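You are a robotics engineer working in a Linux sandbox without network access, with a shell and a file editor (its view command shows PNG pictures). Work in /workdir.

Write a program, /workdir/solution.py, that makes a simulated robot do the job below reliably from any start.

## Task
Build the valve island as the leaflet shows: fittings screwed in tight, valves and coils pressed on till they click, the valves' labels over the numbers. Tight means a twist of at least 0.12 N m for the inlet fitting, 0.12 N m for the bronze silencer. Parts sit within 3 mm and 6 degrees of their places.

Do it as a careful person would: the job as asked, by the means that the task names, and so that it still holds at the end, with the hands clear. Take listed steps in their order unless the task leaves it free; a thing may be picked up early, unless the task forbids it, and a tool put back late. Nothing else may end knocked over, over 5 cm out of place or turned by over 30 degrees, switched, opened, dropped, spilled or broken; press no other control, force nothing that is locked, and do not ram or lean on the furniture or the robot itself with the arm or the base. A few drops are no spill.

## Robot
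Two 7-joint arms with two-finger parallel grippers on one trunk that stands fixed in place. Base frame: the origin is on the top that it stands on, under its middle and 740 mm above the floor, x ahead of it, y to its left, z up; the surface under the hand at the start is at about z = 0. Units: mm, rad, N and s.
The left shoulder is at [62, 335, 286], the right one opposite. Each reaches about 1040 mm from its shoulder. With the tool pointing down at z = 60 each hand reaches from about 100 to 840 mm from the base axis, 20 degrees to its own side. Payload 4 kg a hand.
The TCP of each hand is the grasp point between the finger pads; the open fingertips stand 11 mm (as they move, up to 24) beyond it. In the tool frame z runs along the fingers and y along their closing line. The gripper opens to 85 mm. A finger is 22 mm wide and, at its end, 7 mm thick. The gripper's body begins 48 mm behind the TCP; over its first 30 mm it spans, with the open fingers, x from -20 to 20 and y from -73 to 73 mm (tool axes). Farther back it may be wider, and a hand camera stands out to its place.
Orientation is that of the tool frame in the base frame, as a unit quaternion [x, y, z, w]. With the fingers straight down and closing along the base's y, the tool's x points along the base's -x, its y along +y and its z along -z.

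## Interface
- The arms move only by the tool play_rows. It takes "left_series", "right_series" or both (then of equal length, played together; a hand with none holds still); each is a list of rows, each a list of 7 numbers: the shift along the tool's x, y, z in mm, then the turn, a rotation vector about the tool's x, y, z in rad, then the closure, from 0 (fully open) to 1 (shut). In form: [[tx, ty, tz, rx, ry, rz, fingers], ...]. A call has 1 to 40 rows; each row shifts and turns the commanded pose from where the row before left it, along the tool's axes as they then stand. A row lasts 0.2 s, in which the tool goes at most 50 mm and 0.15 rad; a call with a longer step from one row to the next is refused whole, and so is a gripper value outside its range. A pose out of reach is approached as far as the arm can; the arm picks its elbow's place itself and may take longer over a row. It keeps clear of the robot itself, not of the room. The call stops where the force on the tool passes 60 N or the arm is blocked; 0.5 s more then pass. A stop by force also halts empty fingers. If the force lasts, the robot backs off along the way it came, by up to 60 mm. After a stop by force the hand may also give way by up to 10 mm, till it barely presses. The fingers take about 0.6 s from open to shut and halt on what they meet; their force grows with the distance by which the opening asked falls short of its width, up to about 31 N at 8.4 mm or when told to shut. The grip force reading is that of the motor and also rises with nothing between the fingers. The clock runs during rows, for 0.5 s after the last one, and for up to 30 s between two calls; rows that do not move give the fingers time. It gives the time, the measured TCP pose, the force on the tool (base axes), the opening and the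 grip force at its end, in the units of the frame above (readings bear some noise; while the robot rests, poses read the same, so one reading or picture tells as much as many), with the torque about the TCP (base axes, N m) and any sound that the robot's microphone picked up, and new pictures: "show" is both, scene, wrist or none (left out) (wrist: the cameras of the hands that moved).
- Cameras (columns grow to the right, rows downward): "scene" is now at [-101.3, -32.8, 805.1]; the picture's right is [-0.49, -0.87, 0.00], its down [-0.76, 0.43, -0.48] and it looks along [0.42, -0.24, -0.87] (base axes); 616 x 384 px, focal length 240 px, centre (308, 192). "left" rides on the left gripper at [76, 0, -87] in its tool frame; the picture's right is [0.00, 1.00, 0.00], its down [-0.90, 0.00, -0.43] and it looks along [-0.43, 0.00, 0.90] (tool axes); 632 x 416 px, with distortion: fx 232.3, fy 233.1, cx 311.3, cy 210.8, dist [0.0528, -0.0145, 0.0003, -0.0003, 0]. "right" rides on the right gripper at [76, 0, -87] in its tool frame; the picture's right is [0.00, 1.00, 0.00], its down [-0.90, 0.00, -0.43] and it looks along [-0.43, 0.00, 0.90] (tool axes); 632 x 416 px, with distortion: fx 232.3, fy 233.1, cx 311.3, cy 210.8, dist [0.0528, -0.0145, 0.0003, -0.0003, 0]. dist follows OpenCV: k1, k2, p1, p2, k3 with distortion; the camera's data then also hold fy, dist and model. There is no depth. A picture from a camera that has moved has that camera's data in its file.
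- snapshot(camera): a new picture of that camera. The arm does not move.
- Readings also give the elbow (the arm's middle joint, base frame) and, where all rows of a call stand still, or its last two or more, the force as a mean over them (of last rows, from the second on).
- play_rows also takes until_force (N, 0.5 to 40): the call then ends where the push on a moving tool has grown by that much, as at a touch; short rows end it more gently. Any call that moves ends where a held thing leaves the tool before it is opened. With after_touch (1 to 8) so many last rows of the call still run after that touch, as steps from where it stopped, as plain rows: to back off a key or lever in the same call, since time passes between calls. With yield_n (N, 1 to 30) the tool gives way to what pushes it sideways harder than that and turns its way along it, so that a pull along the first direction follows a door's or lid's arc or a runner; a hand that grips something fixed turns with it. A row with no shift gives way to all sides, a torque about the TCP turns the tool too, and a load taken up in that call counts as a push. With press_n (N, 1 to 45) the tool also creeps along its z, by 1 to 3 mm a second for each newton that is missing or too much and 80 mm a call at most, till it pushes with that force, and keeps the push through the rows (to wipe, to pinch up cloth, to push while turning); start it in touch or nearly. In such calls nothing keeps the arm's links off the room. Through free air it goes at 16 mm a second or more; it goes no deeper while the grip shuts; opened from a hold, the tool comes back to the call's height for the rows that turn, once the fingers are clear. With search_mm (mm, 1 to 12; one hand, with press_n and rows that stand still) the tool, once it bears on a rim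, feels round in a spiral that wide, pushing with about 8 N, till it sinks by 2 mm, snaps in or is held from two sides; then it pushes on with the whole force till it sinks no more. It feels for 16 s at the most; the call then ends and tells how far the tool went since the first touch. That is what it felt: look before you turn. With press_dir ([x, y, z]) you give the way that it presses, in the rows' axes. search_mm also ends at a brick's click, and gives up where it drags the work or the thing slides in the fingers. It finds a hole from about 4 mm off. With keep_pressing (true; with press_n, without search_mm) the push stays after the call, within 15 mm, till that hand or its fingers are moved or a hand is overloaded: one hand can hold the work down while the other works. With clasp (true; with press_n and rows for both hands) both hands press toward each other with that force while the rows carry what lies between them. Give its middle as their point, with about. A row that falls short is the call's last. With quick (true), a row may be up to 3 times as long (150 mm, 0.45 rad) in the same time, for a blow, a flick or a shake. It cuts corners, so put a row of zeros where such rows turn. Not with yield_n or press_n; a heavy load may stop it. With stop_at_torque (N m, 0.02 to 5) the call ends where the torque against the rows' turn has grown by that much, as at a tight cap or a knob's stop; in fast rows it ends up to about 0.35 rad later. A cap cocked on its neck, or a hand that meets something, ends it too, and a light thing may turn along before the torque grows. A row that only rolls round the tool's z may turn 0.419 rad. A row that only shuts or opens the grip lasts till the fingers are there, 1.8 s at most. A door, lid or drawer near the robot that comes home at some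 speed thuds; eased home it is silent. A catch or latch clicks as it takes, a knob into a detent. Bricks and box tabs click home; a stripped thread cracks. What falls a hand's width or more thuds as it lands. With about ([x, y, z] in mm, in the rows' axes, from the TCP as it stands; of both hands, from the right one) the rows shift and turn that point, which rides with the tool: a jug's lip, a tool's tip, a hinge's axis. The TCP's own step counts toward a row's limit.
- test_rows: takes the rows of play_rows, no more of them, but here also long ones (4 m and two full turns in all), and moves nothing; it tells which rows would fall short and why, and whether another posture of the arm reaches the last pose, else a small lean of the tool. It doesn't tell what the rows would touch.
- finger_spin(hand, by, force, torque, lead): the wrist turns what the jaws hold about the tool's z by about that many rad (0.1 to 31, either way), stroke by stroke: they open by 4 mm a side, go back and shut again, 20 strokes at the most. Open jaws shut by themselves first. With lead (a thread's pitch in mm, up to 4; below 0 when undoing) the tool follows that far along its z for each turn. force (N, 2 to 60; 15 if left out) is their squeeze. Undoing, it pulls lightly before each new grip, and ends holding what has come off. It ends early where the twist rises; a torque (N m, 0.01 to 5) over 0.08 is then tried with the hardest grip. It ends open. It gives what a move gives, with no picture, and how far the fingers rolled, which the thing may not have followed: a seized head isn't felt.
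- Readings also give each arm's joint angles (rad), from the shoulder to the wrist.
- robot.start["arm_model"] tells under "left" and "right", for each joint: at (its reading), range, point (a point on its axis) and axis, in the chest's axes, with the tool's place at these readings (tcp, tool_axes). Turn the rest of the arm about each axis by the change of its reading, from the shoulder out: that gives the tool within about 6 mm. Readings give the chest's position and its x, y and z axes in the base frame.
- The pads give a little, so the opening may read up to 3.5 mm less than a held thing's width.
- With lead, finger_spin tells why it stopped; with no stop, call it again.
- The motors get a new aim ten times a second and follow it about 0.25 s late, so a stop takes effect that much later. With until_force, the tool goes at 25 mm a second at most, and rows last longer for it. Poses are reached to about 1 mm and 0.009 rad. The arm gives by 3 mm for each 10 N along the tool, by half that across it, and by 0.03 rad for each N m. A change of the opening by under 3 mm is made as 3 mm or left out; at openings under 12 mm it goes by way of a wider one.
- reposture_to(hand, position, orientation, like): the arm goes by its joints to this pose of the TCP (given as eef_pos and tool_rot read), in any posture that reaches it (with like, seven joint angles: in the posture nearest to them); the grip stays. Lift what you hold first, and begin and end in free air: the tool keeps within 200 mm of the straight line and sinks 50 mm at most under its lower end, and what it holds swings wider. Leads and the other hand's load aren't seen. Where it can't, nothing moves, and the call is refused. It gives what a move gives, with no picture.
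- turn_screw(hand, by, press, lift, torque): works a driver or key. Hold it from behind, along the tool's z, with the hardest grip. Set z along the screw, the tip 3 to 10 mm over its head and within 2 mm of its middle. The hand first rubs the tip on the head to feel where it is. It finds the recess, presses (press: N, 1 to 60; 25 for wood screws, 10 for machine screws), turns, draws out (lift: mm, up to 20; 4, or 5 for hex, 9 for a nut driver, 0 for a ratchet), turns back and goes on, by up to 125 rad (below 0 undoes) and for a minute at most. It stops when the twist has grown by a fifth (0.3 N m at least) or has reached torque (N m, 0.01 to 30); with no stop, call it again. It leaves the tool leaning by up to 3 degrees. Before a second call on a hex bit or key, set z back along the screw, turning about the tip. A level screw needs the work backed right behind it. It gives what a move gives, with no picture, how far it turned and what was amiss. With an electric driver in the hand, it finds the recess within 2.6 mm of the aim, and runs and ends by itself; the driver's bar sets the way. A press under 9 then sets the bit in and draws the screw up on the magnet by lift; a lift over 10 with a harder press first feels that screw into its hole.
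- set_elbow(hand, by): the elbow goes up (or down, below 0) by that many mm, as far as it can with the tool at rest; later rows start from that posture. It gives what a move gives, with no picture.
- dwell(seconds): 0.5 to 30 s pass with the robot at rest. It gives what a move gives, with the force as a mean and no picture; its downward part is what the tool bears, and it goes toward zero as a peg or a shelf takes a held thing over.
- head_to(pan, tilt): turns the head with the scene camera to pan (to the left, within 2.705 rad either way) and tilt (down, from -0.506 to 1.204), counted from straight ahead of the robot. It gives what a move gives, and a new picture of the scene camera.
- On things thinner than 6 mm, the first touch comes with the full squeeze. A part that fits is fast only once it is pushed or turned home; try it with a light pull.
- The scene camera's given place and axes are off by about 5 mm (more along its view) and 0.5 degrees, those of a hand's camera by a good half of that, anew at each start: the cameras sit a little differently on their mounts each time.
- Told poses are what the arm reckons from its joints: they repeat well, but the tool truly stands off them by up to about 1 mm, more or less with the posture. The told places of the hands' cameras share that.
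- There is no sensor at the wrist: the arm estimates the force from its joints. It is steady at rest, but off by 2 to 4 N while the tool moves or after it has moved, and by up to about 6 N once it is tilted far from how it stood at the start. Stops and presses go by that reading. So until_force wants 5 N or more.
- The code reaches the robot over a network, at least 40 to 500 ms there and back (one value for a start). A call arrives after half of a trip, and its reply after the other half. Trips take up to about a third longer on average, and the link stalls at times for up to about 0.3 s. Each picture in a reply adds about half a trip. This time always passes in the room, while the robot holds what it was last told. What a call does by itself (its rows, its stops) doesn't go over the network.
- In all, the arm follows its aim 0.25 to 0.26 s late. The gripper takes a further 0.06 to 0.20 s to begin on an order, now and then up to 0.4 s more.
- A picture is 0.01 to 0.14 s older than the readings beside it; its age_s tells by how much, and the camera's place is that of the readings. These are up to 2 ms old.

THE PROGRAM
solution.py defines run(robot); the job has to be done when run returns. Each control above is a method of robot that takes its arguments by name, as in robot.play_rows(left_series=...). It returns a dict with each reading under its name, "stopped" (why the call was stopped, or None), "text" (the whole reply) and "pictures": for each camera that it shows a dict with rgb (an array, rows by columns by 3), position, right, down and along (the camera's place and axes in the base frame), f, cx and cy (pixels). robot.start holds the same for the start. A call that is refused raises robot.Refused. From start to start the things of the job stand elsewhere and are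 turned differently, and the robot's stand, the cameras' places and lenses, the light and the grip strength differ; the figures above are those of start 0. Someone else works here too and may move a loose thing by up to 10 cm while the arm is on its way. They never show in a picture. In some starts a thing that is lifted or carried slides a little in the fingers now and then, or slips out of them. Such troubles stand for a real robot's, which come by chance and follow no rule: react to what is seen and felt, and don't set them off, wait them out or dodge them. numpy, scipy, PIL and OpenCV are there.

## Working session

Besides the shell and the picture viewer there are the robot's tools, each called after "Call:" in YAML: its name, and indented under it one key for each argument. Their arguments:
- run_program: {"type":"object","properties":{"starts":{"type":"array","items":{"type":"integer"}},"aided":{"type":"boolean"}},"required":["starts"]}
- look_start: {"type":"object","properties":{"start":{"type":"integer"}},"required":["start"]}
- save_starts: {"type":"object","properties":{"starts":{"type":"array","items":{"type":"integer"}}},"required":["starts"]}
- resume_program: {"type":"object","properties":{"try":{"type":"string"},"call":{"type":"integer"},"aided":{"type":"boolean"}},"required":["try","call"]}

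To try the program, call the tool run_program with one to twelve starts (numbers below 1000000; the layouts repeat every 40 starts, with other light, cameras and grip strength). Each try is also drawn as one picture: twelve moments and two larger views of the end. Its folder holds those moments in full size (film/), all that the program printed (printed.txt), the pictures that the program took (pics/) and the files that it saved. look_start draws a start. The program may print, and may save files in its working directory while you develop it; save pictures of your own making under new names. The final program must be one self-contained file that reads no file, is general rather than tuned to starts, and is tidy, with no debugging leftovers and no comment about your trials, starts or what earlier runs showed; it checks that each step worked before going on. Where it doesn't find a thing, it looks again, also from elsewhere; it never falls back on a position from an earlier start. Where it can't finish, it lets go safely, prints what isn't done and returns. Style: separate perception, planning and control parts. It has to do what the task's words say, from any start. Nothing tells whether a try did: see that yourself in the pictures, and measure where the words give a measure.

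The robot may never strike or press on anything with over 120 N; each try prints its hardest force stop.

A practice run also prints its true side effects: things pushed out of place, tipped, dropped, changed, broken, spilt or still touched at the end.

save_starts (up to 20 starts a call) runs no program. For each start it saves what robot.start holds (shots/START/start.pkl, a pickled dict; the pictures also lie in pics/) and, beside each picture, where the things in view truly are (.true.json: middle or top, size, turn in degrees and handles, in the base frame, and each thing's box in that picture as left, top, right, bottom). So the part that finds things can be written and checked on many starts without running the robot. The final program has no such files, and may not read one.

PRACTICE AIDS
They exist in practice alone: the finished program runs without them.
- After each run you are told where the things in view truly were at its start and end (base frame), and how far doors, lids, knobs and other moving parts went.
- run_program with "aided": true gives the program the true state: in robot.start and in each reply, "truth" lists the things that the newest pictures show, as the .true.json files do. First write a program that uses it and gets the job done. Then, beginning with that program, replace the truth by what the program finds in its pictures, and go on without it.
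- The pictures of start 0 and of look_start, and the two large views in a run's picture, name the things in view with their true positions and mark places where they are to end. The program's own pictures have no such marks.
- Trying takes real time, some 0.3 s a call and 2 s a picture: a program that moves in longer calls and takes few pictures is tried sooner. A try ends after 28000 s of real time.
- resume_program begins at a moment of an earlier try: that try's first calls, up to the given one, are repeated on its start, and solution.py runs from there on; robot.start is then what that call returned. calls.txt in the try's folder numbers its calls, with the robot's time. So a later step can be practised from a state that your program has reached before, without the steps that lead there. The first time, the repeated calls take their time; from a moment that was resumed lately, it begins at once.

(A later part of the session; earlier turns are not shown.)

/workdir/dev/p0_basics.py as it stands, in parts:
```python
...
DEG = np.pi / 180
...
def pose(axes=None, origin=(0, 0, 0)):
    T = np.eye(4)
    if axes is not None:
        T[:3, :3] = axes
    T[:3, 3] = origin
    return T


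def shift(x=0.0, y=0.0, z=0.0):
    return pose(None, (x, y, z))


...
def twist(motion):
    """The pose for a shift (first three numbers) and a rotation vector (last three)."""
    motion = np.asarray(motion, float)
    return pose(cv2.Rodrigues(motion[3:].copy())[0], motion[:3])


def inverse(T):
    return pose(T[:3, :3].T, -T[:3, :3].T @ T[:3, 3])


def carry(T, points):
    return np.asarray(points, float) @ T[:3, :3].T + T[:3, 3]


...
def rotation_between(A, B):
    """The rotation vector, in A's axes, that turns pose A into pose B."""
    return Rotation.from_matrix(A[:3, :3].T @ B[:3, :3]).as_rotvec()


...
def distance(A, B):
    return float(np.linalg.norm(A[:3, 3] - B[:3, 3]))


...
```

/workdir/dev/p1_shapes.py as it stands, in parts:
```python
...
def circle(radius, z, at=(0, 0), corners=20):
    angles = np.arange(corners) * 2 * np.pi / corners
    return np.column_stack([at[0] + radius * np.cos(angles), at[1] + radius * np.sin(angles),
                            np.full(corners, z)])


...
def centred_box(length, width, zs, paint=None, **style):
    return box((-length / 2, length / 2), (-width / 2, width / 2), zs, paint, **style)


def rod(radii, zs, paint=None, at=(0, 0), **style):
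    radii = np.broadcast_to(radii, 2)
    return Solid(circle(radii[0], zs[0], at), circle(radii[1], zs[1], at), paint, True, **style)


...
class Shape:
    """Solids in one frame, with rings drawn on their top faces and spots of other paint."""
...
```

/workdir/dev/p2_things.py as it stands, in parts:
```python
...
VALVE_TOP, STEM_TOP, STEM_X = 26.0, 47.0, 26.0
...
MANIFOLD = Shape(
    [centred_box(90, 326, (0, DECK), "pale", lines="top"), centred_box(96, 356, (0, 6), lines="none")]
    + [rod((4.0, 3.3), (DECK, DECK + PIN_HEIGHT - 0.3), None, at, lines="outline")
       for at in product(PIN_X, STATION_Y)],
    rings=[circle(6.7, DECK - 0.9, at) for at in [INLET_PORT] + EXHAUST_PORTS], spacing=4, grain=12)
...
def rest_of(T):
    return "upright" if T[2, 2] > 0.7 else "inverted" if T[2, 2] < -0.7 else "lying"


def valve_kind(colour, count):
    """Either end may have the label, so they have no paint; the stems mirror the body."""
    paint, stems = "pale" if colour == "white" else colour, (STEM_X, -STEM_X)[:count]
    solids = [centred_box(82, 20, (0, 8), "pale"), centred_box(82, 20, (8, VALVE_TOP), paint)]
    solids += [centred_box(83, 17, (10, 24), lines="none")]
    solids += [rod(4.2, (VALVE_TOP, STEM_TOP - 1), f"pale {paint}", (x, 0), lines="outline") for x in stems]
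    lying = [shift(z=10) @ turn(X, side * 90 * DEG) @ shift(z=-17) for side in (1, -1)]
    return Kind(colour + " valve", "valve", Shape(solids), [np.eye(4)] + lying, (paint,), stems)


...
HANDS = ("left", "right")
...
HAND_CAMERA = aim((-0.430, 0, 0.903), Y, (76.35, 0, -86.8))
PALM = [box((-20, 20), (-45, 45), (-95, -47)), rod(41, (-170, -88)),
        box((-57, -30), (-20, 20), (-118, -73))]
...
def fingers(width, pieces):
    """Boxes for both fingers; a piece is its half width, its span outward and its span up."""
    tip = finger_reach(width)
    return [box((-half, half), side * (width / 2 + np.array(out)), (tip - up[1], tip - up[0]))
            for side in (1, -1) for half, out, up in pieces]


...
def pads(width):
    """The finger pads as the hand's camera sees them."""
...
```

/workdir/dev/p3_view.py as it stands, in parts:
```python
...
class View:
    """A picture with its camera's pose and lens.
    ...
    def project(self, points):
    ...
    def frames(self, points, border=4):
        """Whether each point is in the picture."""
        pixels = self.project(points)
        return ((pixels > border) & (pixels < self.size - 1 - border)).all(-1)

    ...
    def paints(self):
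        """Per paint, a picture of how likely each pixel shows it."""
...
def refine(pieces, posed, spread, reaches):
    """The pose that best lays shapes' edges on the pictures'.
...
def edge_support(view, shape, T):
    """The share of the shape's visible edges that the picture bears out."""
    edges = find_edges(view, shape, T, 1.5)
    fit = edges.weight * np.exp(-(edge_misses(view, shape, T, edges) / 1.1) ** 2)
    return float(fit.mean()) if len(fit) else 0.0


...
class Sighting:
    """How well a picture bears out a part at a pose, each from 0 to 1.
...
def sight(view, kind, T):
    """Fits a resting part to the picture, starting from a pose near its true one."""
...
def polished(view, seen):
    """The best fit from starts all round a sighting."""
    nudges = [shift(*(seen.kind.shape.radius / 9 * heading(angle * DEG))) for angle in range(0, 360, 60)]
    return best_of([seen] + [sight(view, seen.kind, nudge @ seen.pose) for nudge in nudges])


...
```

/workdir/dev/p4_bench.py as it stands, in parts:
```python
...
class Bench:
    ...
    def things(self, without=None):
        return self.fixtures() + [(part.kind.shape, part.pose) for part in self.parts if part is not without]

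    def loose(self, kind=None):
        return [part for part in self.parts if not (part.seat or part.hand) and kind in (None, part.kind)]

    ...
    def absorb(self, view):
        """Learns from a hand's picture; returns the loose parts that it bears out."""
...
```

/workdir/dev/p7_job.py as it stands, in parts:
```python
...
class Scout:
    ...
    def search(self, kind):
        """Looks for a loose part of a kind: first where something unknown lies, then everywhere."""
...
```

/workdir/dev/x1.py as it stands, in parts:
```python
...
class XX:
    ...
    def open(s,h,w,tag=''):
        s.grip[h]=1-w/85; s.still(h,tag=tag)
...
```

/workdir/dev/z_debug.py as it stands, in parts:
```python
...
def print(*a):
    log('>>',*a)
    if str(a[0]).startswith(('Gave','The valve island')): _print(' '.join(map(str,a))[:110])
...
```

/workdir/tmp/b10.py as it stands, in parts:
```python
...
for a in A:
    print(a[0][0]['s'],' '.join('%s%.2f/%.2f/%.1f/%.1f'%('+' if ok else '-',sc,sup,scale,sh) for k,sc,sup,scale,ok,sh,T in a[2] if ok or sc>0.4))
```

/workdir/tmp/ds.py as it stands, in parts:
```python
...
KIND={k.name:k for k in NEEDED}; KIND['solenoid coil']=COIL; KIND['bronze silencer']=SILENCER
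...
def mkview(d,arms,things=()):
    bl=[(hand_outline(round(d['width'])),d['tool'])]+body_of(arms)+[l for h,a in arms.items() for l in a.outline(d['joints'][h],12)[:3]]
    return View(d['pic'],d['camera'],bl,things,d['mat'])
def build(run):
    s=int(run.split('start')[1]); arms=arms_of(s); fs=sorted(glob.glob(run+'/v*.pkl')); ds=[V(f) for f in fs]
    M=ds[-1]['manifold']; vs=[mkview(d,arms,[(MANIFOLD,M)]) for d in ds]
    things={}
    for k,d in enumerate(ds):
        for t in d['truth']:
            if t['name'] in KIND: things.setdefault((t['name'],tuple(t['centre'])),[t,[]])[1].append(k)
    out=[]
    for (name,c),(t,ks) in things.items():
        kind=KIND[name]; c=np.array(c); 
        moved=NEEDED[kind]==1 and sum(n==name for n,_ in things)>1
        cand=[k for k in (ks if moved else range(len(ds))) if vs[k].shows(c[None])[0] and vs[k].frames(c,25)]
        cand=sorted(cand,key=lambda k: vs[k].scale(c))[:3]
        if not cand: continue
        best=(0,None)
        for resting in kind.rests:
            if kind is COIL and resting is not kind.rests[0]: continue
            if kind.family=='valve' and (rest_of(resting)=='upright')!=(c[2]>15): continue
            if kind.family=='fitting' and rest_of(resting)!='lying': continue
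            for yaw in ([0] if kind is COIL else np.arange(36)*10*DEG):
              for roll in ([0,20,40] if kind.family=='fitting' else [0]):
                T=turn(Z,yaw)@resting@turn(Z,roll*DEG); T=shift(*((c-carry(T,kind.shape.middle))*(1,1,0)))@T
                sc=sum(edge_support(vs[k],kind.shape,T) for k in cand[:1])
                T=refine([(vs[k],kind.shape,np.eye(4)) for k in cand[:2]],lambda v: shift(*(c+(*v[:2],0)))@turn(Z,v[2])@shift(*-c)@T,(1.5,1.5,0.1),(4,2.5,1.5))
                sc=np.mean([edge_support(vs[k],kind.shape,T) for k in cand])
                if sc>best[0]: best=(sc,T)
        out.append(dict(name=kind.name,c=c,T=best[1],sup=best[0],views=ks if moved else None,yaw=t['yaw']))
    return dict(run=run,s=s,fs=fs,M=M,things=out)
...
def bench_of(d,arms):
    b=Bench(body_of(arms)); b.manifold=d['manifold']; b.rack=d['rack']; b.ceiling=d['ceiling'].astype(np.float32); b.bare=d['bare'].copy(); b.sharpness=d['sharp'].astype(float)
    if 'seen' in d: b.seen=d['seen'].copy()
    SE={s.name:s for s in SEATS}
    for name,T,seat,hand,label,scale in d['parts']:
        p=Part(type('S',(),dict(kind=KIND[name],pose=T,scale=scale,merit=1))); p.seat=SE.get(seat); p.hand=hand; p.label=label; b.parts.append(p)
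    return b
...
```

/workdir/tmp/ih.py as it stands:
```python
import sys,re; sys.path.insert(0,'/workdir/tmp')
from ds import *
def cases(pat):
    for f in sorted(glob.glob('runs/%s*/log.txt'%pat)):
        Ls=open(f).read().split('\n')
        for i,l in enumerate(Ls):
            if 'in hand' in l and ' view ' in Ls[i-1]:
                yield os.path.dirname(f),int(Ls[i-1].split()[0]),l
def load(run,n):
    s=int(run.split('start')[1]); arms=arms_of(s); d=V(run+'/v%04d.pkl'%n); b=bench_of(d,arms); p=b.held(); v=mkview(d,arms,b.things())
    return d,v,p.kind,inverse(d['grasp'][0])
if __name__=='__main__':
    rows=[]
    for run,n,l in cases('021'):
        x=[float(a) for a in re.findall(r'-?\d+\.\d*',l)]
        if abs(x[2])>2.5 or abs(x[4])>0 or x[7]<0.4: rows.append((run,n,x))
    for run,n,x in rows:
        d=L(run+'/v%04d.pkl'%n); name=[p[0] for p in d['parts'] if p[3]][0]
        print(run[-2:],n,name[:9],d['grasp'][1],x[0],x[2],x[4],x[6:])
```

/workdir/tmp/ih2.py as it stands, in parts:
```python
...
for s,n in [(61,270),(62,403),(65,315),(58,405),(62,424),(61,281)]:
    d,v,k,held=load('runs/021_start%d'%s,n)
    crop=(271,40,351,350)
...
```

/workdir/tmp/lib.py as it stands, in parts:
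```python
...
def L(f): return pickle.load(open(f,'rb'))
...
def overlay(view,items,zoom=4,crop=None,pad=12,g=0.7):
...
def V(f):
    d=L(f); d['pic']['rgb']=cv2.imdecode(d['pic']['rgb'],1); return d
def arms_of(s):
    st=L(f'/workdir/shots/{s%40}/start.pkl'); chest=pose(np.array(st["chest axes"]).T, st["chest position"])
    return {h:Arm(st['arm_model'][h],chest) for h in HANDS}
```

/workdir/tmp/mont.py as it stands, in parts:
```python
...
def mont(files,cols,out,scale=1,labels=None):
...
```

View /workdir/tmp/o.png

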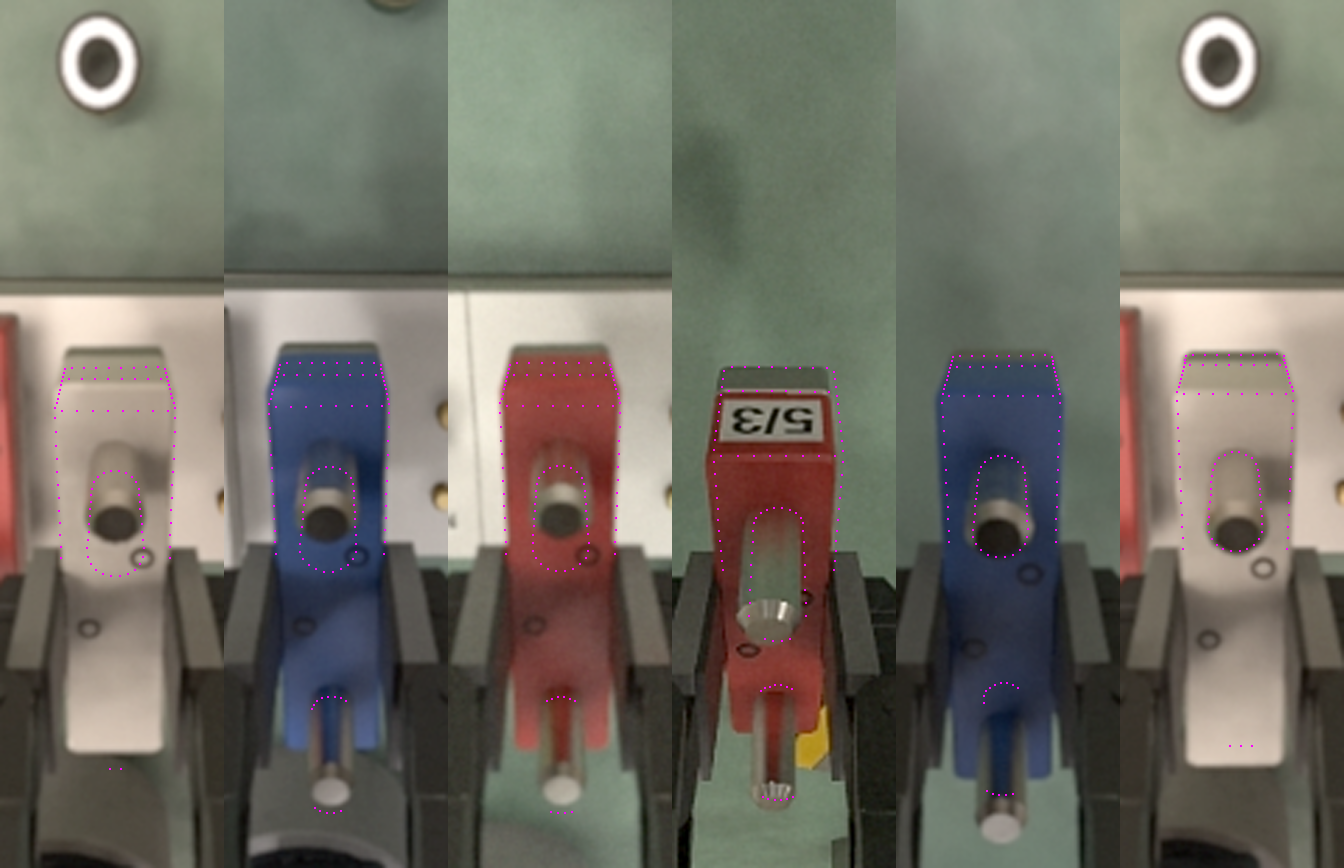

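```bash
cd /workdir; export OMP_NUM_THREADS=1; cat > tmp/ih3.py <<'E'
import sys; sys.path.insert(0,'/workdir/tmp')
from ih import *
def lean(v,d):
    w=round(d['width']); v=copy(v); v.robot=[(Shape(fingers(w,[(11, (0, 7), (0, 37.5)), (7, (7, 13), (7, 26)), (14, (4, 22), (26, 44))])+PALM,spacing=1000),d['tool'])]; v.things=[]; return v
def vshape(stems,r=4.5):
    solids = [centred_box(82, 20, (0, 8), "pale"), centred_box(82, 20, (8, VALVE_TOP), 'red')]
    solids += [rod(r, (VALVE_TOP, STEM_TOP - 1.2), None, (x, 0), lines="outline") for x in stems]
    return Shape(solids,rings=[circle(r-1.2,STEM_TOP,(x,0),12) for x in stems],spacing=2)
if __name__=='__main__':
    ims=[]
    for s,n in [(61,270),(62,403),(65,315),(58,405),(62,424),(61,281)]:
        d,v,k,held=load('runs/021_start%d'%s,n); v=lean(v,d); sh=vshape(k.stems); mid=carry(held,k.shape.middle); R=[]
        for st in product((-6,-3,0,3,6),(-8,-4,0,4,8),(-6,0,6)):
            st=np.array([st[0],0,st[1],0,st[2]*DEG,0])
            T=refine([(v,sh,np.eye(4))],lambda x: d['tool']@shift(*mid)@twist(st+x)@shift(*-mid)@held,(2.5,.5,2.5,.01,.06,.01),(5,3,2,1.5,1.2))
            M=inverse(d['tool'])@T@inverse(held); R.append((edge_support(v,sh,T),carry(M,mid)-mid,rotation_between(np.eye(4),M)/DEG,T))
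        R.sort(key=lambda r:-r[0]); print(s,n,'unmoved %.2f'%edge_support(v,sh,d['tool']@held)); last=[]
        for r in R:
            if all(np.abs(r[1]-q).max()>1 for q in last) and len(last)<3: print('   %.2f'%r[0],r[1],r[2]); last.append(r[1])
        ims+=[overlay(v,[(sh,R[0][3])],zoom=2.8,crop=(271,140,351,350))]
    mont(ims,6,'tmp/o.png',1.0)
E
python3 tmp/ih3.py
```

```text
61 270 unmoved 0.35
   0.67 [ 4.02 -0.08  1.31] [ 0.05 -1.27  0.08]
   0.60 [3.21 0.08 4.23] [-0.06 -0.67 -0.05]
   0.57 [ 4.75 -0.05 -0.59] [ 0.23 -2.82 -0.04]
62 403 unmoved 0.31
   0.55 [2.46 0.04 0.1 ] [ 0.04 -2.84 -0.37]
   0.54 [ 2.82 -0.02  3.97] [ 0.12  0.87 -0.27]
   0.53 [ 4.7   0.1  -1.39] [ 0.1  -4.65 -0.48]
65 315 unmoved 0.32
   0.56 [2.17 0.1  5.38] [ 0.16  0.33 -0.15]
   0.54 [1.87 0.14 1.35] [ 0.12 -3.62 -0.17]
   0.51 [2.96 0.1  3.82] [ 0.04 -3.91 -0.2 ]
58 405 unmoved 0.30
   0.67 [ 0.86 -0.75 -2.36] [-0.52 -0.81 -0.17]
   0.66 [-0.16 -0.76 -0.1 ] [-0.28  0.06 -0.27]
   0.61 [-1.26 -0.75 -1.07] [-0.24  0.05 -0.31]
62 424 unmoved 0.25
   0.50 [ 2.43 -0.06 -9.87] [ 0.04 -4.23  0.02]
   0.50 [ 3.37 -0.09 -8.12] [ 0.2  -1.57 -0.04]
   0.48 [ 1.15 -0.05 -9.39] [0.1  1.13 0.09]
61 281 unmoved 0.37
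   0.67 [ 2.66  0.01 -7.15] [ 0.4  -1.22  0.07]
   0.65 [ 2.14  0.04 -6.05] [ 0.42 -2.22  0.12]
   0.60 [ 1.83  0.14 -4.34] [ 0.23 -0.82  0.01]
```

View /workdir/tmp/o.png

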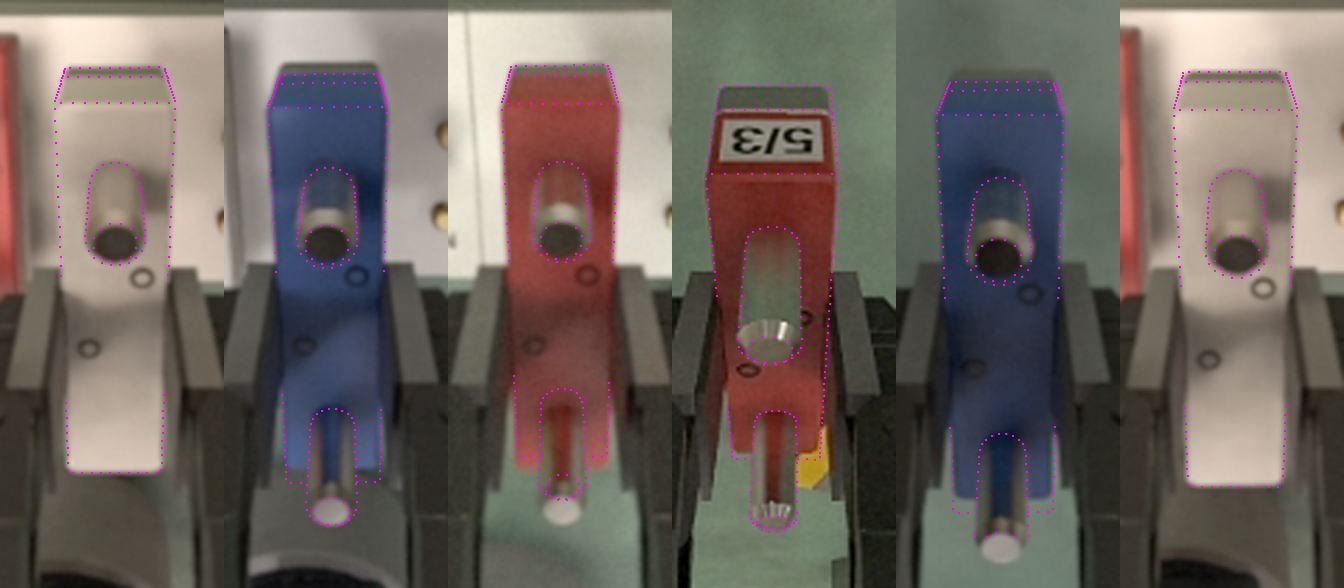

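```bash
cd /workdir; export OMP_NUM_THREADS=1; for x in 61:270 62:403 65:315; do s=${x%:*}; n=${x#*:}; grep -B16 "^  $n view" runs/021_start$s/log.txt | grep -A20 TAKE | cut -c1-150 | sed 's/{.until.*//' ; done; cat > tmp/ih4.py <<'E'
import sys; sys.path.insert(0,'/workdir/tmp')
from ih import *
ims=[]
for s,n in [(61,270),(62,403),(65,315)]:
    run='runs/021_start%d'%s; fs=sorted(glob.glob(run+'/v*.pkl')); i=fs.index(run+'/v%04d.pkl'%n); arms=arms_of(s)
    d1=L(fs[i]); name,T=[(p[0],p[1]) for p in d1['parts'] if p[3]][0]; k=KIND[name]
    d=V(fs[i-1]); b=bench_of(d,arms); p=[p for p in b.parts if p.kind is k][0]; T0=p.pose.copy(); v=mkview(d,arms,b.things()); p.scale=np.inf; b.absorb(v)
    print(fs[i-1],T0[:3,3],p.pose[:3,3],p.merit)
    ims+=[overlay(v,[(k.shape,P)],zoom=4,crop=(276,120,346,290)) for P in (T0,p.pose)]
mont(ims,6,'tmp/o.png',0.8)
E
python3 tmp/ih4.py
```

```text
TAKE white valve [404.1 249.    0. ] z[0.0, 0.0, 1.0] x-29 left tool [404.1 249.   39.3] z[0.0, 0.0, -1.0] x-29 w 20 16 -> seat [216.1 -23.5  30. ] la
  259 887 play l [391.6 169.6  88.6] w 35.6 F [-1.7, -1.5, -0.3]
  260 888 play l [392.  170.3 179.4] w 35.6 F [-2.6, -2.8, -0.4]
  261 892 repo l [404.2 248.7 344.5] w 35.6 F [-0.6, -0.7, -0.1]
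  262 894 play l [403.6 250.1 104.7] w 35.6 F [-0.6, -0.2, 1.9]
  263 view l [472.  213.  193.5] cpu 79
  264 896 play l [399.1 248.7  87. ] w 35.6 F [-0.5, -0.1, 1.2]
  265 899 play l [399.2 248.6  39.1] w 35.6 F [0.4, -0.2, 0.2] 
  266 900 play l [399.2 248.6  39.2] w 20.0 F [0.4, -0.6, 0.6]
  267 902 play l [399.3 248.5 104.3] w 20.0 F [-0.7, -0.8, -1.3]
  268 904 play l [398.8 248.5 434.7] w 20.0 F [-0.9, -1.0, -0.8]
  269 910 repo l [215.5 -23.7 134.5] w 20.0 F [-1.0, 0.0, 0.1]
  270 view l [293.  -23.8 223.6] cpu 80
TAKE blue valve [222.6 340.5   0. ] z[0.0, 0.0, 1.0] x33 right tool [222.6 340.5  39.3] z[0.0, 0.0, -1.0] x33 w 20 16 -> seat [215.6 -12.1  30. ] labe
  394 1212 play r [237.8 260.5  85.5] w 35.9 F [-1.3, -0.4, 1.3]
  395 1213 play r [238.  260.6 176.4] w 35.9 F [-1.2, -1.3, 0.2]
  396 1218 repo r [222.8 340.4 104.3] w 35.9 F [0.1, -0.2, -1.3]
  397 view r [288.4 381.4 193. ] cpu 104
  398 1220 play r [220.  335.5  87.1] w 35.9 F [-0.2, -0.2, -0.9]
  399 1223 play r [220.1 335.2  38.8] w 35.9 F [-0.3, -0.2, -0.6] 
  400 1224 play r [220.2 335.3  39.3] w 20.0 F [-0.1, 0.3, 0.2]
  401 1226 play r [219.9 335.5 103.9] w 20.0 F [-1.1, 0.0, -1.2]
  402 1230 repo r [215.6 -12.3 134.6] w 20.0 F [-0.6, -0.4, -0.8]
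  403 view r [292.3 -13.5 223.8] cpu 105
TAKE red valve [447.4  67.    0. ] z[0.0, 0.0, 1.0] x-28 left tool [447.4  67.   39.3] z[0.0, 0.0, -1.0] x-28 w 20 16 -> seat [265.4 -34.5  30. ] labe
  306 941 play l [386.3  16.4  85.6] w 35.6 F [0.3, -0.2, -1.5]
  307 942 play l [386.4  16.2 176.6] w 35.6 F [1.3, 0.2, -2.2]
  308 945 repo l [447.3  67.3 104.4] w 35.6 F [0.3, -0.8, -0.8]
  309 view l [515.   31.3 193.2] cpu 82
  310 948 play l [441.6  66.9  87.5] w 35.6 F [-0.2, 0.3, -0.6]
  311 951 play l [441.7  66.7  39.2] w 35.6 F [0.2, -0.1, 0.3] 
  312 952 play l [441.7  66.7  39.7] w 20.0 F [0.4, -0.6, 0.7]
  313 954 play l [442.3  67.3 104.4] w 20.0 F [-0.2, -0.1, -1.5]
  314 957 repo l [265.4 -34.8 135.1] w 20.0 F [1.4, -0.3, -2.4]
  315 view l [342.1 -34.9 223.8] cpu 83
runs/021_start61/v0263.pkl [404.06 249.05   0.  ] [399.55 248.41   0.  ] 0.38997097332463976
runs/021_start62/v0397.pkl [222.6  340.47   0.  ] [220.14 335.62   0.  ] 0.2662712845122424
runs/021_start65/v0309.pkl [447.4   66.97   0.  ] [442.06  66.68   0.  ] 0.2735594236918553
```

View /workdir/tmp/o.png

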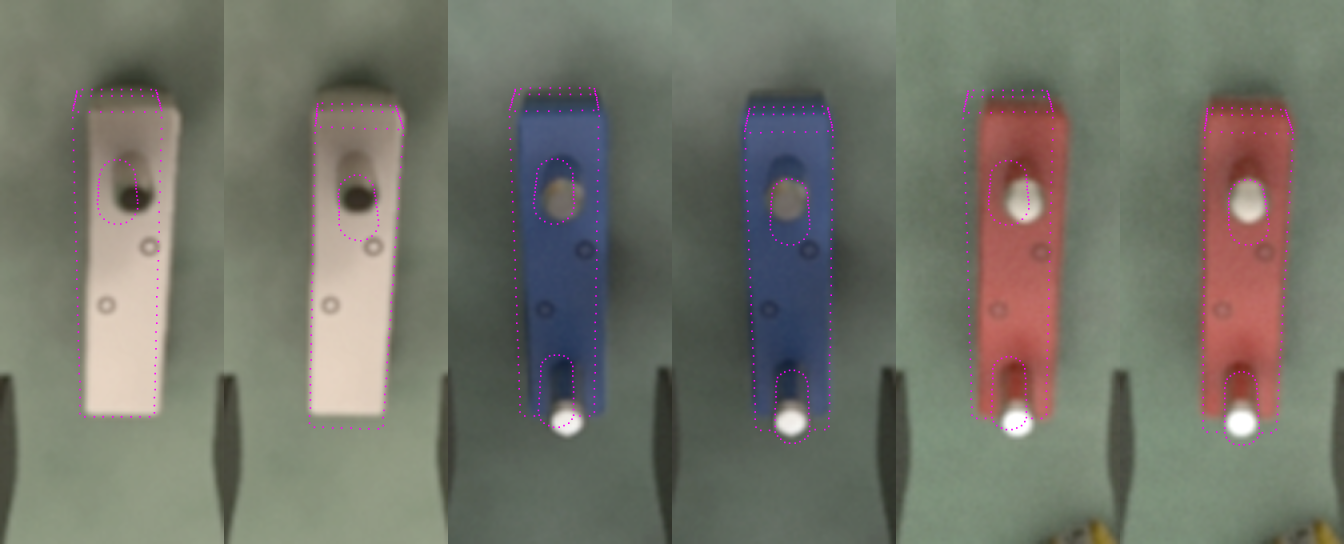

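```bash
cd /workdir; export OMP_NUM_THREADS=1; cat > tmp/ih5.py <<'E'
import sys; sys.path.insert(0,'/workdir/tmp')
from ih import *
def variant(k,mode):
    paint=k.paints[0]; stems=k.stems
    solids = [centred_box(82, 20, (0, 8), "pale",lines='outline' if mode>1 else 'all'), centred_box(82, 20, (8, VALVE_TOP), paint,lines='all')]
    solids += [centred_box(83, 17, (10, 24), lines="none")]
    solids += [rod(4.4, (VALVE_TOP, STEM_TOP - 1), f"pale {paint}", (x, 0), lines="outline") for x in stems]
    k=copy(k); k.shape=Shape(solids,rings=[circle(3.4,STEM_TOP,(x,0),14) for x in stems]); return k
for s,n in [(61,263),(62,397),(65,309)]:
    run='runs/021_start%d'%s; fs=sorted(glob.glob(run+'/v*.pkl')); i=fs.index(run+'/v%04d.pkl'%n); arms=arms_of(s)
    d1=L(fs[i+1]); name,T=[(p[0],p[1]) for p in d1['parts'] if p[3]][0]; k=KIND[name]
    d=V(fs[i]); b=bench_of(d,arms); p=[p for p in b.parts if p.kind is k][0]; T0=p.pose.copy(); v=mkview(d,arms,b.things()); p.scale=np.inf; b.absorb(v); v.things=[]
    for kk in (k,variant(k,1),variant(k,2)):
        print(s,' '.join('%.2f/%.2f'%(x.paint,x.edge) for x in [Sighting(v,kk,p.pose@shift(dx)) for dx in range(-1,9)]))
        print('    ',[round((inverse(p.pose)@sight(v,kk,p.pose@shift(dx)).pose)[0,3],1) for dx in range(-1,9)], 'from T0',(inverse(p.pose)@polished(v,sight(v,kk,T0)).pose)[0,3])
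E
python3 tmp/ih5.py
```

```text
61 0.92/0.49 0.92/0.52 0.92/0.53 0.93/0.53 0.94/0.57 0.94/0.63 0.94/0.64 0.91/0.59 0.89/0.53 0.89/0.49
     [np.float64(-0.1), np.float64(0.7), np.float64(1.2), np.float64(3.2), np.float64(4.3), np.float64(4.3), np.float64(4.5), np.float64(5.0), np.float64(5.9), np.float64(7.2)] from T0 0.0
61 0.92/0.47 0.92/0.50 0.92/0.50 0.93/0.50 0.94/0.54 0.94/0.62 0.95/0.64 0.92/0.57 0.89/0.50 0.89/0.46
     [np.float64(-0.3), np.float64(-0.0), np.float64(1.2), np.float64(3.2), np.float64(4.4), np.float64(4.5), np.float64(4.5), np.float64(4.8), np.float64(5.6), np.float64(7.3)] from T0 -0.2555876170893896
61 0.92/0.49 0.92/0.50 0.92/0.49 0.93/0.52 0.94/0.56 0.94/0.63 0.95/0.64 0.92/0.58 0.89/0.52 0.89/0.48
     [np.float64(-0.4), np.float64(-0.3), np.float64(1.5), np.float64(3.9), np.float64(4.4), np.float64(4.5), np.float64(4.5), np.float64(4.8), np.float64(5.7), np.float64(7.1)] from T0 -0.41240805073721276
62 0.86/0.36 0.85/0.42 0.89/0.37 0.91/0.40 0.91/0.44 0.92/0.48 0.93/0.45 0.92/0.42 0.92/0.34 0.90/0.33
     [np.float64(-0.0), np.float64(-0.0), np.float64(-0.0), np.float64(2.8), np.float64(4.1), np.float64(4.2), np.float64(4.3), np.float64(5.6), np.float64(5.7), np.float64(7.9)] from T0 0.0
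62 0.87/0.34 0.86/0.38 0.90/0.34 0.91/0.40 0.91/0.45 0.92/0.46 0.93/0.44 0.92/0.40 0.92/0.32 0.91/0.31
     [np.float64(-0.1), np.float64(-0.1), np.float64(-0.0), np.float64(2.7), np.float64(3.0), np.float64(4.2), np.float64(4.5), np.float64(5.3), np.float64(5.6), np.float64(7.5)] from T0 -0.06936171200834451
62 0.87/0.34 0.86/0.36 0.90/0.35 0.91/0.41 0.91/0.46 0.92/0.46 0.93/0.44 0.92/0.39 0.92/0.33 0.91/0.32
     [np.float64(-0.2), np.float64(-0.1), np.float64(2.7), np.float64(2.7), np.float64(2.8), np.float64(4.1), np.float64(4.4), np.float64(5.1), np.float64(5.5), np.float64(7.6)] from T0 -0.1505691510050724
65 0.84/0.43 0.86/0.50 0.89/0.46 0.91/0.49 0.92/0.52 0.94/0.51 0.94/0.48 0.92/0.45 0.91/0.43 0.90/0.40
     [np.float64(-0.0), np.float64(0.0), np.float64(0.1), np.float64(3.0), np.float64(3.5), np.float64(3.6), np.float64(4.0), np.float64(5.3), np.float64(6.1), np.float64(7.2)] from T0 0.0
65 0.86/0.39 0.88/0.44 0.91/0.42 0.93/0.47 0.94/0.52 0.95/0.51 0.95/0.47 0.93/0.42 0.91/0.41 0.90/0.38
     [np.float64(-0.1), np.float64(-0.0), np.float64(2.2), np.float64(2.9), np.float64(3.2), np.float64(3.6), np.float64(4.0), np.float64(5.2), np.float64(6.3), np.float64(7.1)] from T0 -0.14459872173125632
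65 0.86/0.40 0.88/0.43 0.91/0.42 0.93/0.48 0.94/0.53 0.95/0.51 0.95/0.48 0.93/0.43 0.91/0.42 0.90/0.38
     [np.float64(-0.1), np.float64(-0.1), np.float64(2.6), np.float64(2.8), np.float64(3.0), np.float64(3.6), np.float64(4.6), np.float64(5.1), np.float64(6.3), np.float64(7.1)] from T0 -0.8378052807331073
```

```bash
cd /workdir; export OMP_NUM_THREADS=1; cat > tmp/nw.py <<'E'
import sys,re; sys.path.insert(0,'/workdir/tmp')
from ds import *
ims=[]; cnt=Counter()
for f in sorted(glob.glob('runs/%s*/log.txt'%sys.argv[1])):
    Ls=open(f).read().split('\n'); run=os.path.dirname(f); s=int(run.split('start')[1])
    for i,l in enumerate(Ls):
        if 'is not where it was' in l:
            j=max(k for k in range(i) if ' view ' in Ls[k]); t=max(k for k in range(i) if Ls[k].startswith('TAKE')); n=int(Ls[j].split()[0])
            name=l.split('the ')[1].split(' is')[0]; pos=[float(x) for x in re.search(r'\[(.*?)\]',Ls[t])[1].split()]
            key=(s,name,round(pos[0],-1),round(pos[1],-1)); cnt[key]+=1
            if cnt[key]>1: continue
            arms=arms_of(s); d=V(run+'/v%04d.pkl'%n); b=bench_of(d,arms); p=min(b.loose(KIND[name]),key=lambda p: np.linalg.norm(p.pose[:3,3]-pos)); v=mkview(d,arms,b.things())
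            a=Sighting(v,p.kind,p.pose); c=sight(v,p.kind,p.pose)
            print(len(ims),s,n,name,pos,rest_of(p.pose),'share %.2f paint %.2f edge %.2f -> %.2f %.2f %.2f free %.2f'%(a.share,a.paint,a.edge,c.share,c.paint,c.edge,c.free),' '.join(x.strip()[:110] for x in Ls[j+1:i] if 'found' in x))
            m=v.project(p.middle); r=70; crop=tuple(int(x) for x in (max(m[0]-r,0),max(m[1]-r,0),min(m[0]+r,632),min(m[1]+r,416)))
            ims.append(overlay(v,[(p.kind.shape,p.pose)],zoom=2,crop=crop))
print([(k,c) for k,c in cnt.items() if c>1])
mont(ims,5,'tmp/o.png',1.0)
E
python3 tmp/nw.py 021
```

```text
0 57 216 red valve [444.4, -34.2, 0.0] upright share 1.00 paint 0.76 edge 0.18 -> 1.00 0.76 0.20 free 0.59 found [('red valve', 'u', [447.0, -33.0], 0.49)] doubted [('red valve', [444.0, -34.0])]
1 57 831 coil [96.1, -264.7, 22.0] inverted share 1.00 paint 0.29 edge 0.41 -> 1.00 0.48 0.83 free 0.92 found [] doubted [('coil', [96.0, -265.0])]
2 57 861 coil [385.7, -3.9, 10.7] lying share 1.00 paint 0.45 edge 0.82 -> 1.00 0.45 0.86 free 0.96 found [] doubted [('coil', [386.0, -15.0])]
3 58 69 inlet fitting [438.0, -221.0, 4.0] upright share 1.00 paint 0.20 edge 0.19 -> 1.00 0.16 0.22 free 0.23 found [('coil', 'u', [434.0, 6.0], 0.8)] doubted [('coil', [437.0, 1.0])]
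4 58 92 inlet fitting [430.6, -218.5, 4.0] upright share 1.00 paint 0.54 edge 0.36 -> 1.00 0.50 0.50 free 0.22 found [] doubted [('inlet fitting', [431.0, -219.0])]
5 58 377 red valve [291.5, 381.0, 0.0] upright share 1.00 paint 0.77 edge 0.18 -> 1.00 0.84 0.19 free 0.63 found [('green valve', 'l', [445.0, 248.0], 0.62), ('red valve', 'u', [294.0, 385.0], 0.54)] doubted [('green 
6 58 567 yellow valve [263.2, -201.9, 0.0] upright share 1.00 paint 0.66 edge 0.09 -> 1.00 0.62 0.17 free 0.55 found [('coil', 'u', [133.0, -92.0], 0.84), ('coil', 'u', [297.0, -359.0], 0.82), ('coil', 'u', [136.0, -46.0]
7 58 704 orange valve [215.2, 382.4, 0.0] upright share 1.00 paint 0.78 edge 0.12 -> 1.00 0.76 0.25 free 0.55 found [('orange valve', 'u', [211.0, 383.0], 0.56)] doubted [('orange valve', [215.0, 382.0])]
8 58 770 coil [436.8, -1.0, 0.0] upright share 1.00 paint 0.39 edge 0.37 -> 1.00 0.40 0.40 free 0.67 found [('coil', 'u', [436.0, 4.0], 0.63)] doubted [('coil', [437.0, -1.0])]
9 58 808 coil [354.9, -122.9, 0.0] upright share 1.00 paint 0.40 edge 0.39 -> 1.00 0.39 0.40 free 0.73 found [('coil', 'u', [136.0, -91.0], 0.81), ('coil', 'u', [358.0, -120.0], 0.67)] doubted [('coil', [355.0, -1
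10 60 270 red valve [261.4, -103.0, 0.0] upright share 1.00 paint 0.73 edge 0.16 -> 1.00 0.70 0.23 free 0.57 found [('red valve', 'u', [264.0, -105.0], 0.5)] doubted [('red valve', [261.0, -103.0])]
11 61 46 inlet fitting [376.6, -362.5, 4.0] upright share 1.00 paint 0.42 edge 0.27 -> 1.00 0.44 0.30 free 0.33 found [('inlet fitting', 'u', [379.0, -368.0], 0.19)] doubted [('inlet fitting', [377.0, -363.0])]
12 62 621 green valve [348.7, 357.9, 0.0] upright share 1.00 paint 0.78 edge 0.11 -> 1.00 0.77 0.24 free 0.60 found [('green valve', 'u', [345.0, 355.0], 0.42)] doubted [('green valve', [349.0, 358.0])]
13 64 30 inlet fitting [538.5, -222.2, 11.5] lying share 1.00 paint 0.00 edge 0.03 -> 1.00 0.00 0.04 free 0.98 found [('inlet fitting', 'l', [526.0, -255.0], 0.42)] doubted []
14 67 30 inlet fitting [256.9, -276.8, 11.5] lying share 1.00 paint 0.50 edge 0.34 -> 1.00 0.49 0.38 free 0.71 found [('coil', 'u', [364.0, -328.0], 0.62), ('coil', 'u', [182.0, -372.0], 0.61), ('coil', 'u', [307.0, -388.
[((57, 'coil', 390.0, -0.0), 21), ((58, 'inlet fitting', 430.0, -220.0), 3)]
```

View /workdir/tmp/o.png

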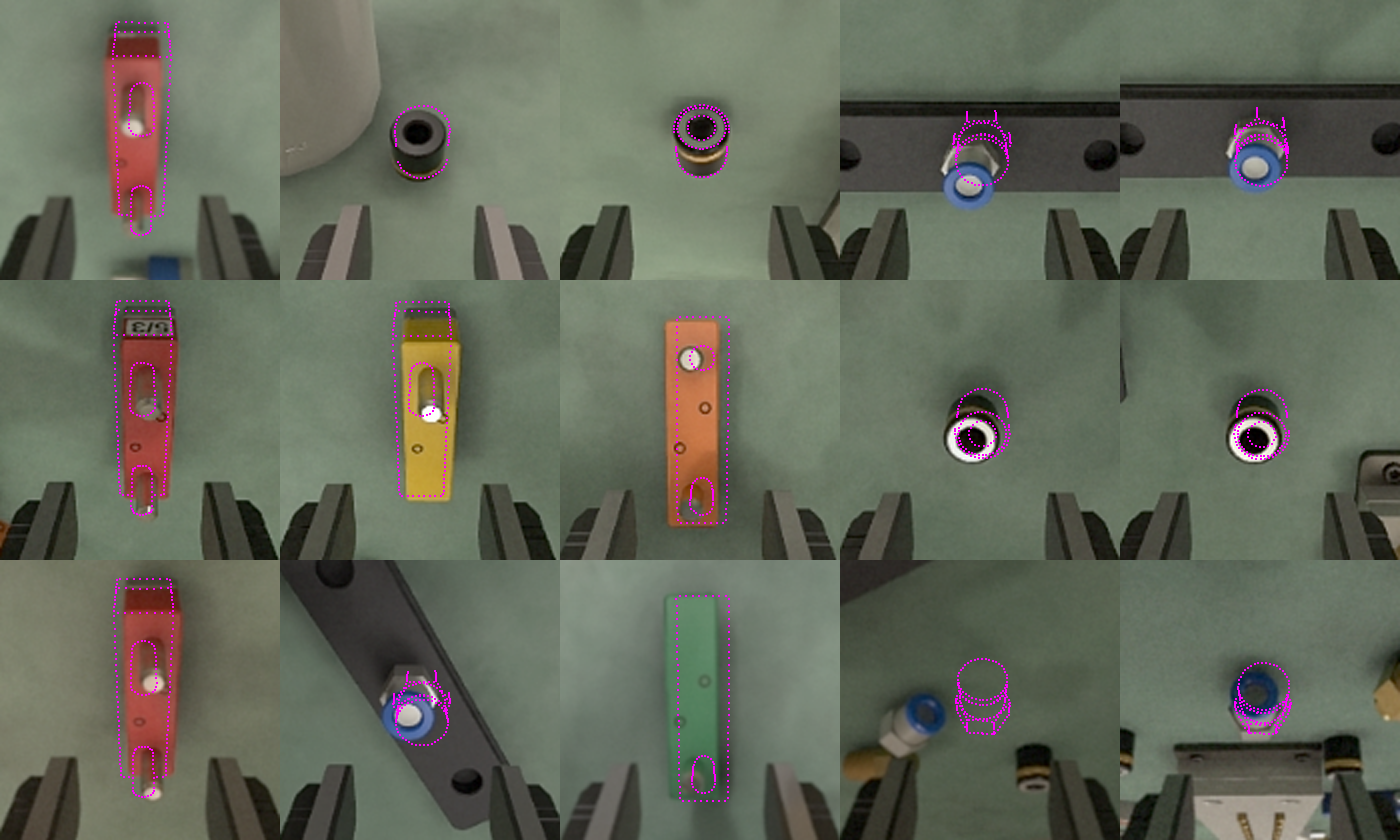

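```bash
cd /workdir; export OMP_NUM_THREADS=1; cat > tmp/cal.py <<'E'
import sys,re; sys.path.insert(0,'/workdir/tmp')
from ds import *
for run in sorted(glob.glob('runs/%s*'%sys.argv[1])):
    s=int(run.split('start')[1]); arms=arms_of(s); fs=sorted(glob.glob(run+'/v*.pkl')); R={h:[] for h in HANDS}; P={}
    for f in fs[1::2]:
        d=V(f); P[d['hand']]=inverse(HAND_CAMERA)@inverse(d['tool'])@d['camera']
        if d['manifold'] is None: continue
        b=bench_of(d,arms); v=mkview(d,arms,b.things()); M=b.manifold
        if np.linalg.norm((v.eye-M[:3,3]))>300 or v.frames(carry(M,MANIFOLD.edge)).mean()<.6: continue
        T=refine([(v,MANIFOLD,np.eye(4))],lambda x: M@twist((*x[:2],0,0,0,x[2])),(3,3,.01),(6,4,3,2,1.5)); R[d['hand']].append(np.r_[(T[:3,3]-M[:3,3])[:2],edge_support(v,MANIFOLD,T)])
    print(s,*['%s n%d mean%s sd%s mount%s%s'%(h[0],len(R[h]),np.mean(R[h],0).round(1),np.std(R[h],0)[:2].round(1),P[h][:3,3].round(1),(rotation_between(np.eye(4),P[h])/DEG).round(1)) for h in HANDS if R[h]])
E
python3 tmp/cal.py 021
```

```text
57 l n10 mean[-1.   0.8  0.7] sd[1.1 0.5] mount[ 0.3  1.1 -3.7][0.1 0.3 0. ] r n27 mean[-0.5 -0.4  0.9] sd[0.2 0.5] mount[ 0.2 -1.4  0.3][ 0.   0.1 -0.1]
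58 l n6 mean[-1.1  1.5  0.8] sd[0.3 0.3] mount[ 0.6  1.9 -1.8][ 0.2 -0.1  0.2] r n18 mean[-0.9  1.5  0.7] sd[1.8 1.6] mount[ 0.5  0.7 -2.8][-0.   0.3 -0.2]
59 l n4 mean[-0.2  0.3  0.9] sd[0.3 0.5] mount[-0.1 -1.3  4.9][0.  0.1 0.1] r n3 mean[-0.5  0.1  0.9] sd[0.1 0.2] mount[ 0.9 -1.9  3.2][-0.  -0.2  0.1]
60 l n9 mean[-0.1  0.3  0.8] sd[0.4 0.4] mount[0.5 1.2 2.6][ 0.1  0.1 -0. ] r n14 mean[-0.4 -0.   0.8] sd[0.4 0.5] mount[-0.4  1.3  0.5][ 0.  -0.2 -0.2]
61 l n29 mean[-0.8 -0.2  0.8] sd[0.2 0.4] mount[-0.2  0.2 -2.8][ 0.2 -0.1  0. ] r n2 mean[-0.8 -0.3  0.8] sd[0.5 0.3] mount[-1.6 -2.5 -3.9][-0.   0.1 -0.2]
62 l n15 mean[-0.5  1.   0.9] sd[0.6 0.8] mount[1.2 0.1 3.7][ 0.2  0.1 -0. ] r n6 mean[-0.4  0.9  0.8] sd[0.1 0.4] mount[ 1.6  0.4 -2.3][-0.1 -0.1  0.1]
63 l n4 mean[-0.7  0.3  0.8] sd[0.5 0.4] mount[ 0.9  0.3 -0.3][ 0.  -0.  -0.3] r n16 mean[-0.1  0.5  0.9] sd[0.4 0.5] mount[ 0.7  2.6 -1.3][ 0.1 -0.1 -0.1]
64 r n2 mean[-0.1 -0.4  0.8] sd[0.3 1. ] mount[ 0.5 -0.7 -8. ][-0.  -0.2 -0. ]
65 l n15 mean[-0.3 -0.3  0.9] sd[0.3 0.4] mount[ 0.2  0.6 -2.3][ 0.1 -0.   0.2] r n8 mean[-0.7 -1.3  0.8] sd[0.4 0.6] mount[ 1.4 -1.  -3.5][ 0.1 -0.   0.1]
67 r n1 mean[-1.4 -0.   0.4] sd[0. 0.] mount[-4.  -0.1 -3. ][ 0.1  0.4 -0.1]
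```

```bash
cd /workdir; export OMP_NUM_THREADS=1; cat > tmp/cal2.py <<'E'
import sys,re; sys.path.insert(0,'/workdir/tmp')
from ds import *
ims=[]
for s in (57,58,64,67):
    run='runs/021_start%d'%s; last={}
    for f in sorted(glob.glob(run+'/v*.pkl')):
        d=L(f); P=inverse(HAND_CAMERA)@inverse(d['tool'])@d['camera']; h=d['hand']
        if h not in last or distance(P,last[h])>.05:
            print(s,f[-8:-4],h[0],P[:3,3].round(1),(rotation_between(np.eye(4),P)/DEG).round(2),d['width'],end=' | ')
            if s==58 and h=='right':
                d=V(f); v=View(d['pic'],d['camera']); ims+=[overlay(v,[(pads(d['width']),d['tool'])],zoom=2.5,crop=c) for c in ((200,215,270,325),(355,215,425,325))]
        last[h]=P
    print()
mont(ims,8,'tmp/o.png',1.0)
E
python3 tmp/cal2.py
```

```text
57 0012 r [ 0.4 -1.4  0.3] [ 0.03  0.04 -0.1 ] 85.0 | 57 0014 r [ 0.2 -1.4  0.4] [ 0.02  0.1  -0.13] 85.0 | 57 0032 l [ 0.8  1.  -3.6] [0.02 0.16 0.12] 39.4 | 57 0045 l [ 0.6  1.  -3.7] [0.01 0.2  0.05] 85.0 | 57 0048 l [ 0.5  1.  -3.7] [0.04 0.25 0.07] 85.0 | 57 0050 l [ 0.4  1.  -3.7] [0.04 0.31 0.06] 85.0 | 57 0055 l [ 0.3  1.1 -3.7] [0.05 0.31 0.02] 85.0 | 
58 0012 r [ 1.   0.6 -2.7] [-0.    0.11 -0.12] 85.0 | 58 0014 r [ 0.9  0.6 -2.7] [-0.01  0.18 -0.15] 85.0 | 58 0016 r [ 0.7  0.7 -2.8] [-0.01  0.25 -0.17] 85.0 | 58 0018 r [ 0.5  0.7 -2.8] [-0.01  0.32 -0.21] 85.0 | 58 0044 l [ 0.4  1.8 -1.3] [ 0.11 -0.    0.11] 39.6 | 58 0080 l [ 0.4  1.9 -1.6] [ 0.16 -0.    0.09] 85.0 | 58 0084 l [ 0.5  1.9 -1.7] [ 0.17 -0.02  0.13] 85.0 | 58 0139 l [ 0.6  1.9 -1.8] [ 0.17 -0.06  0.14] 85.0 | 
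64 0011 r [ 0.4 -0.6 -8. ] [ 0.02 -0.19 -0.03] 85.0 | 64 0015 r [ 0.5 -0.7 -8. ] [ 0.   -0.22 -0.05] 85.0 | 64 0089 l [0.2 2.8 8.3] [0.01 0.16 0.05] 51.3 | 
67 0012 r [-3.5 -0.1 -2.9] [0.07 0.18 0.01] 85.0 | 67 0014 r [-3.7 -0.1 -3. ] [ 0.08  0.25 -0.02] 85.0 | 67 0017 r [-3.9 -0.1 -3. ] [ 0.08  0.33 -0.06] 85.0 | 67 0021 r [-4.  -0.1 -3. ] [ 0.07  0.37 -0.09] 85.0 | 
```

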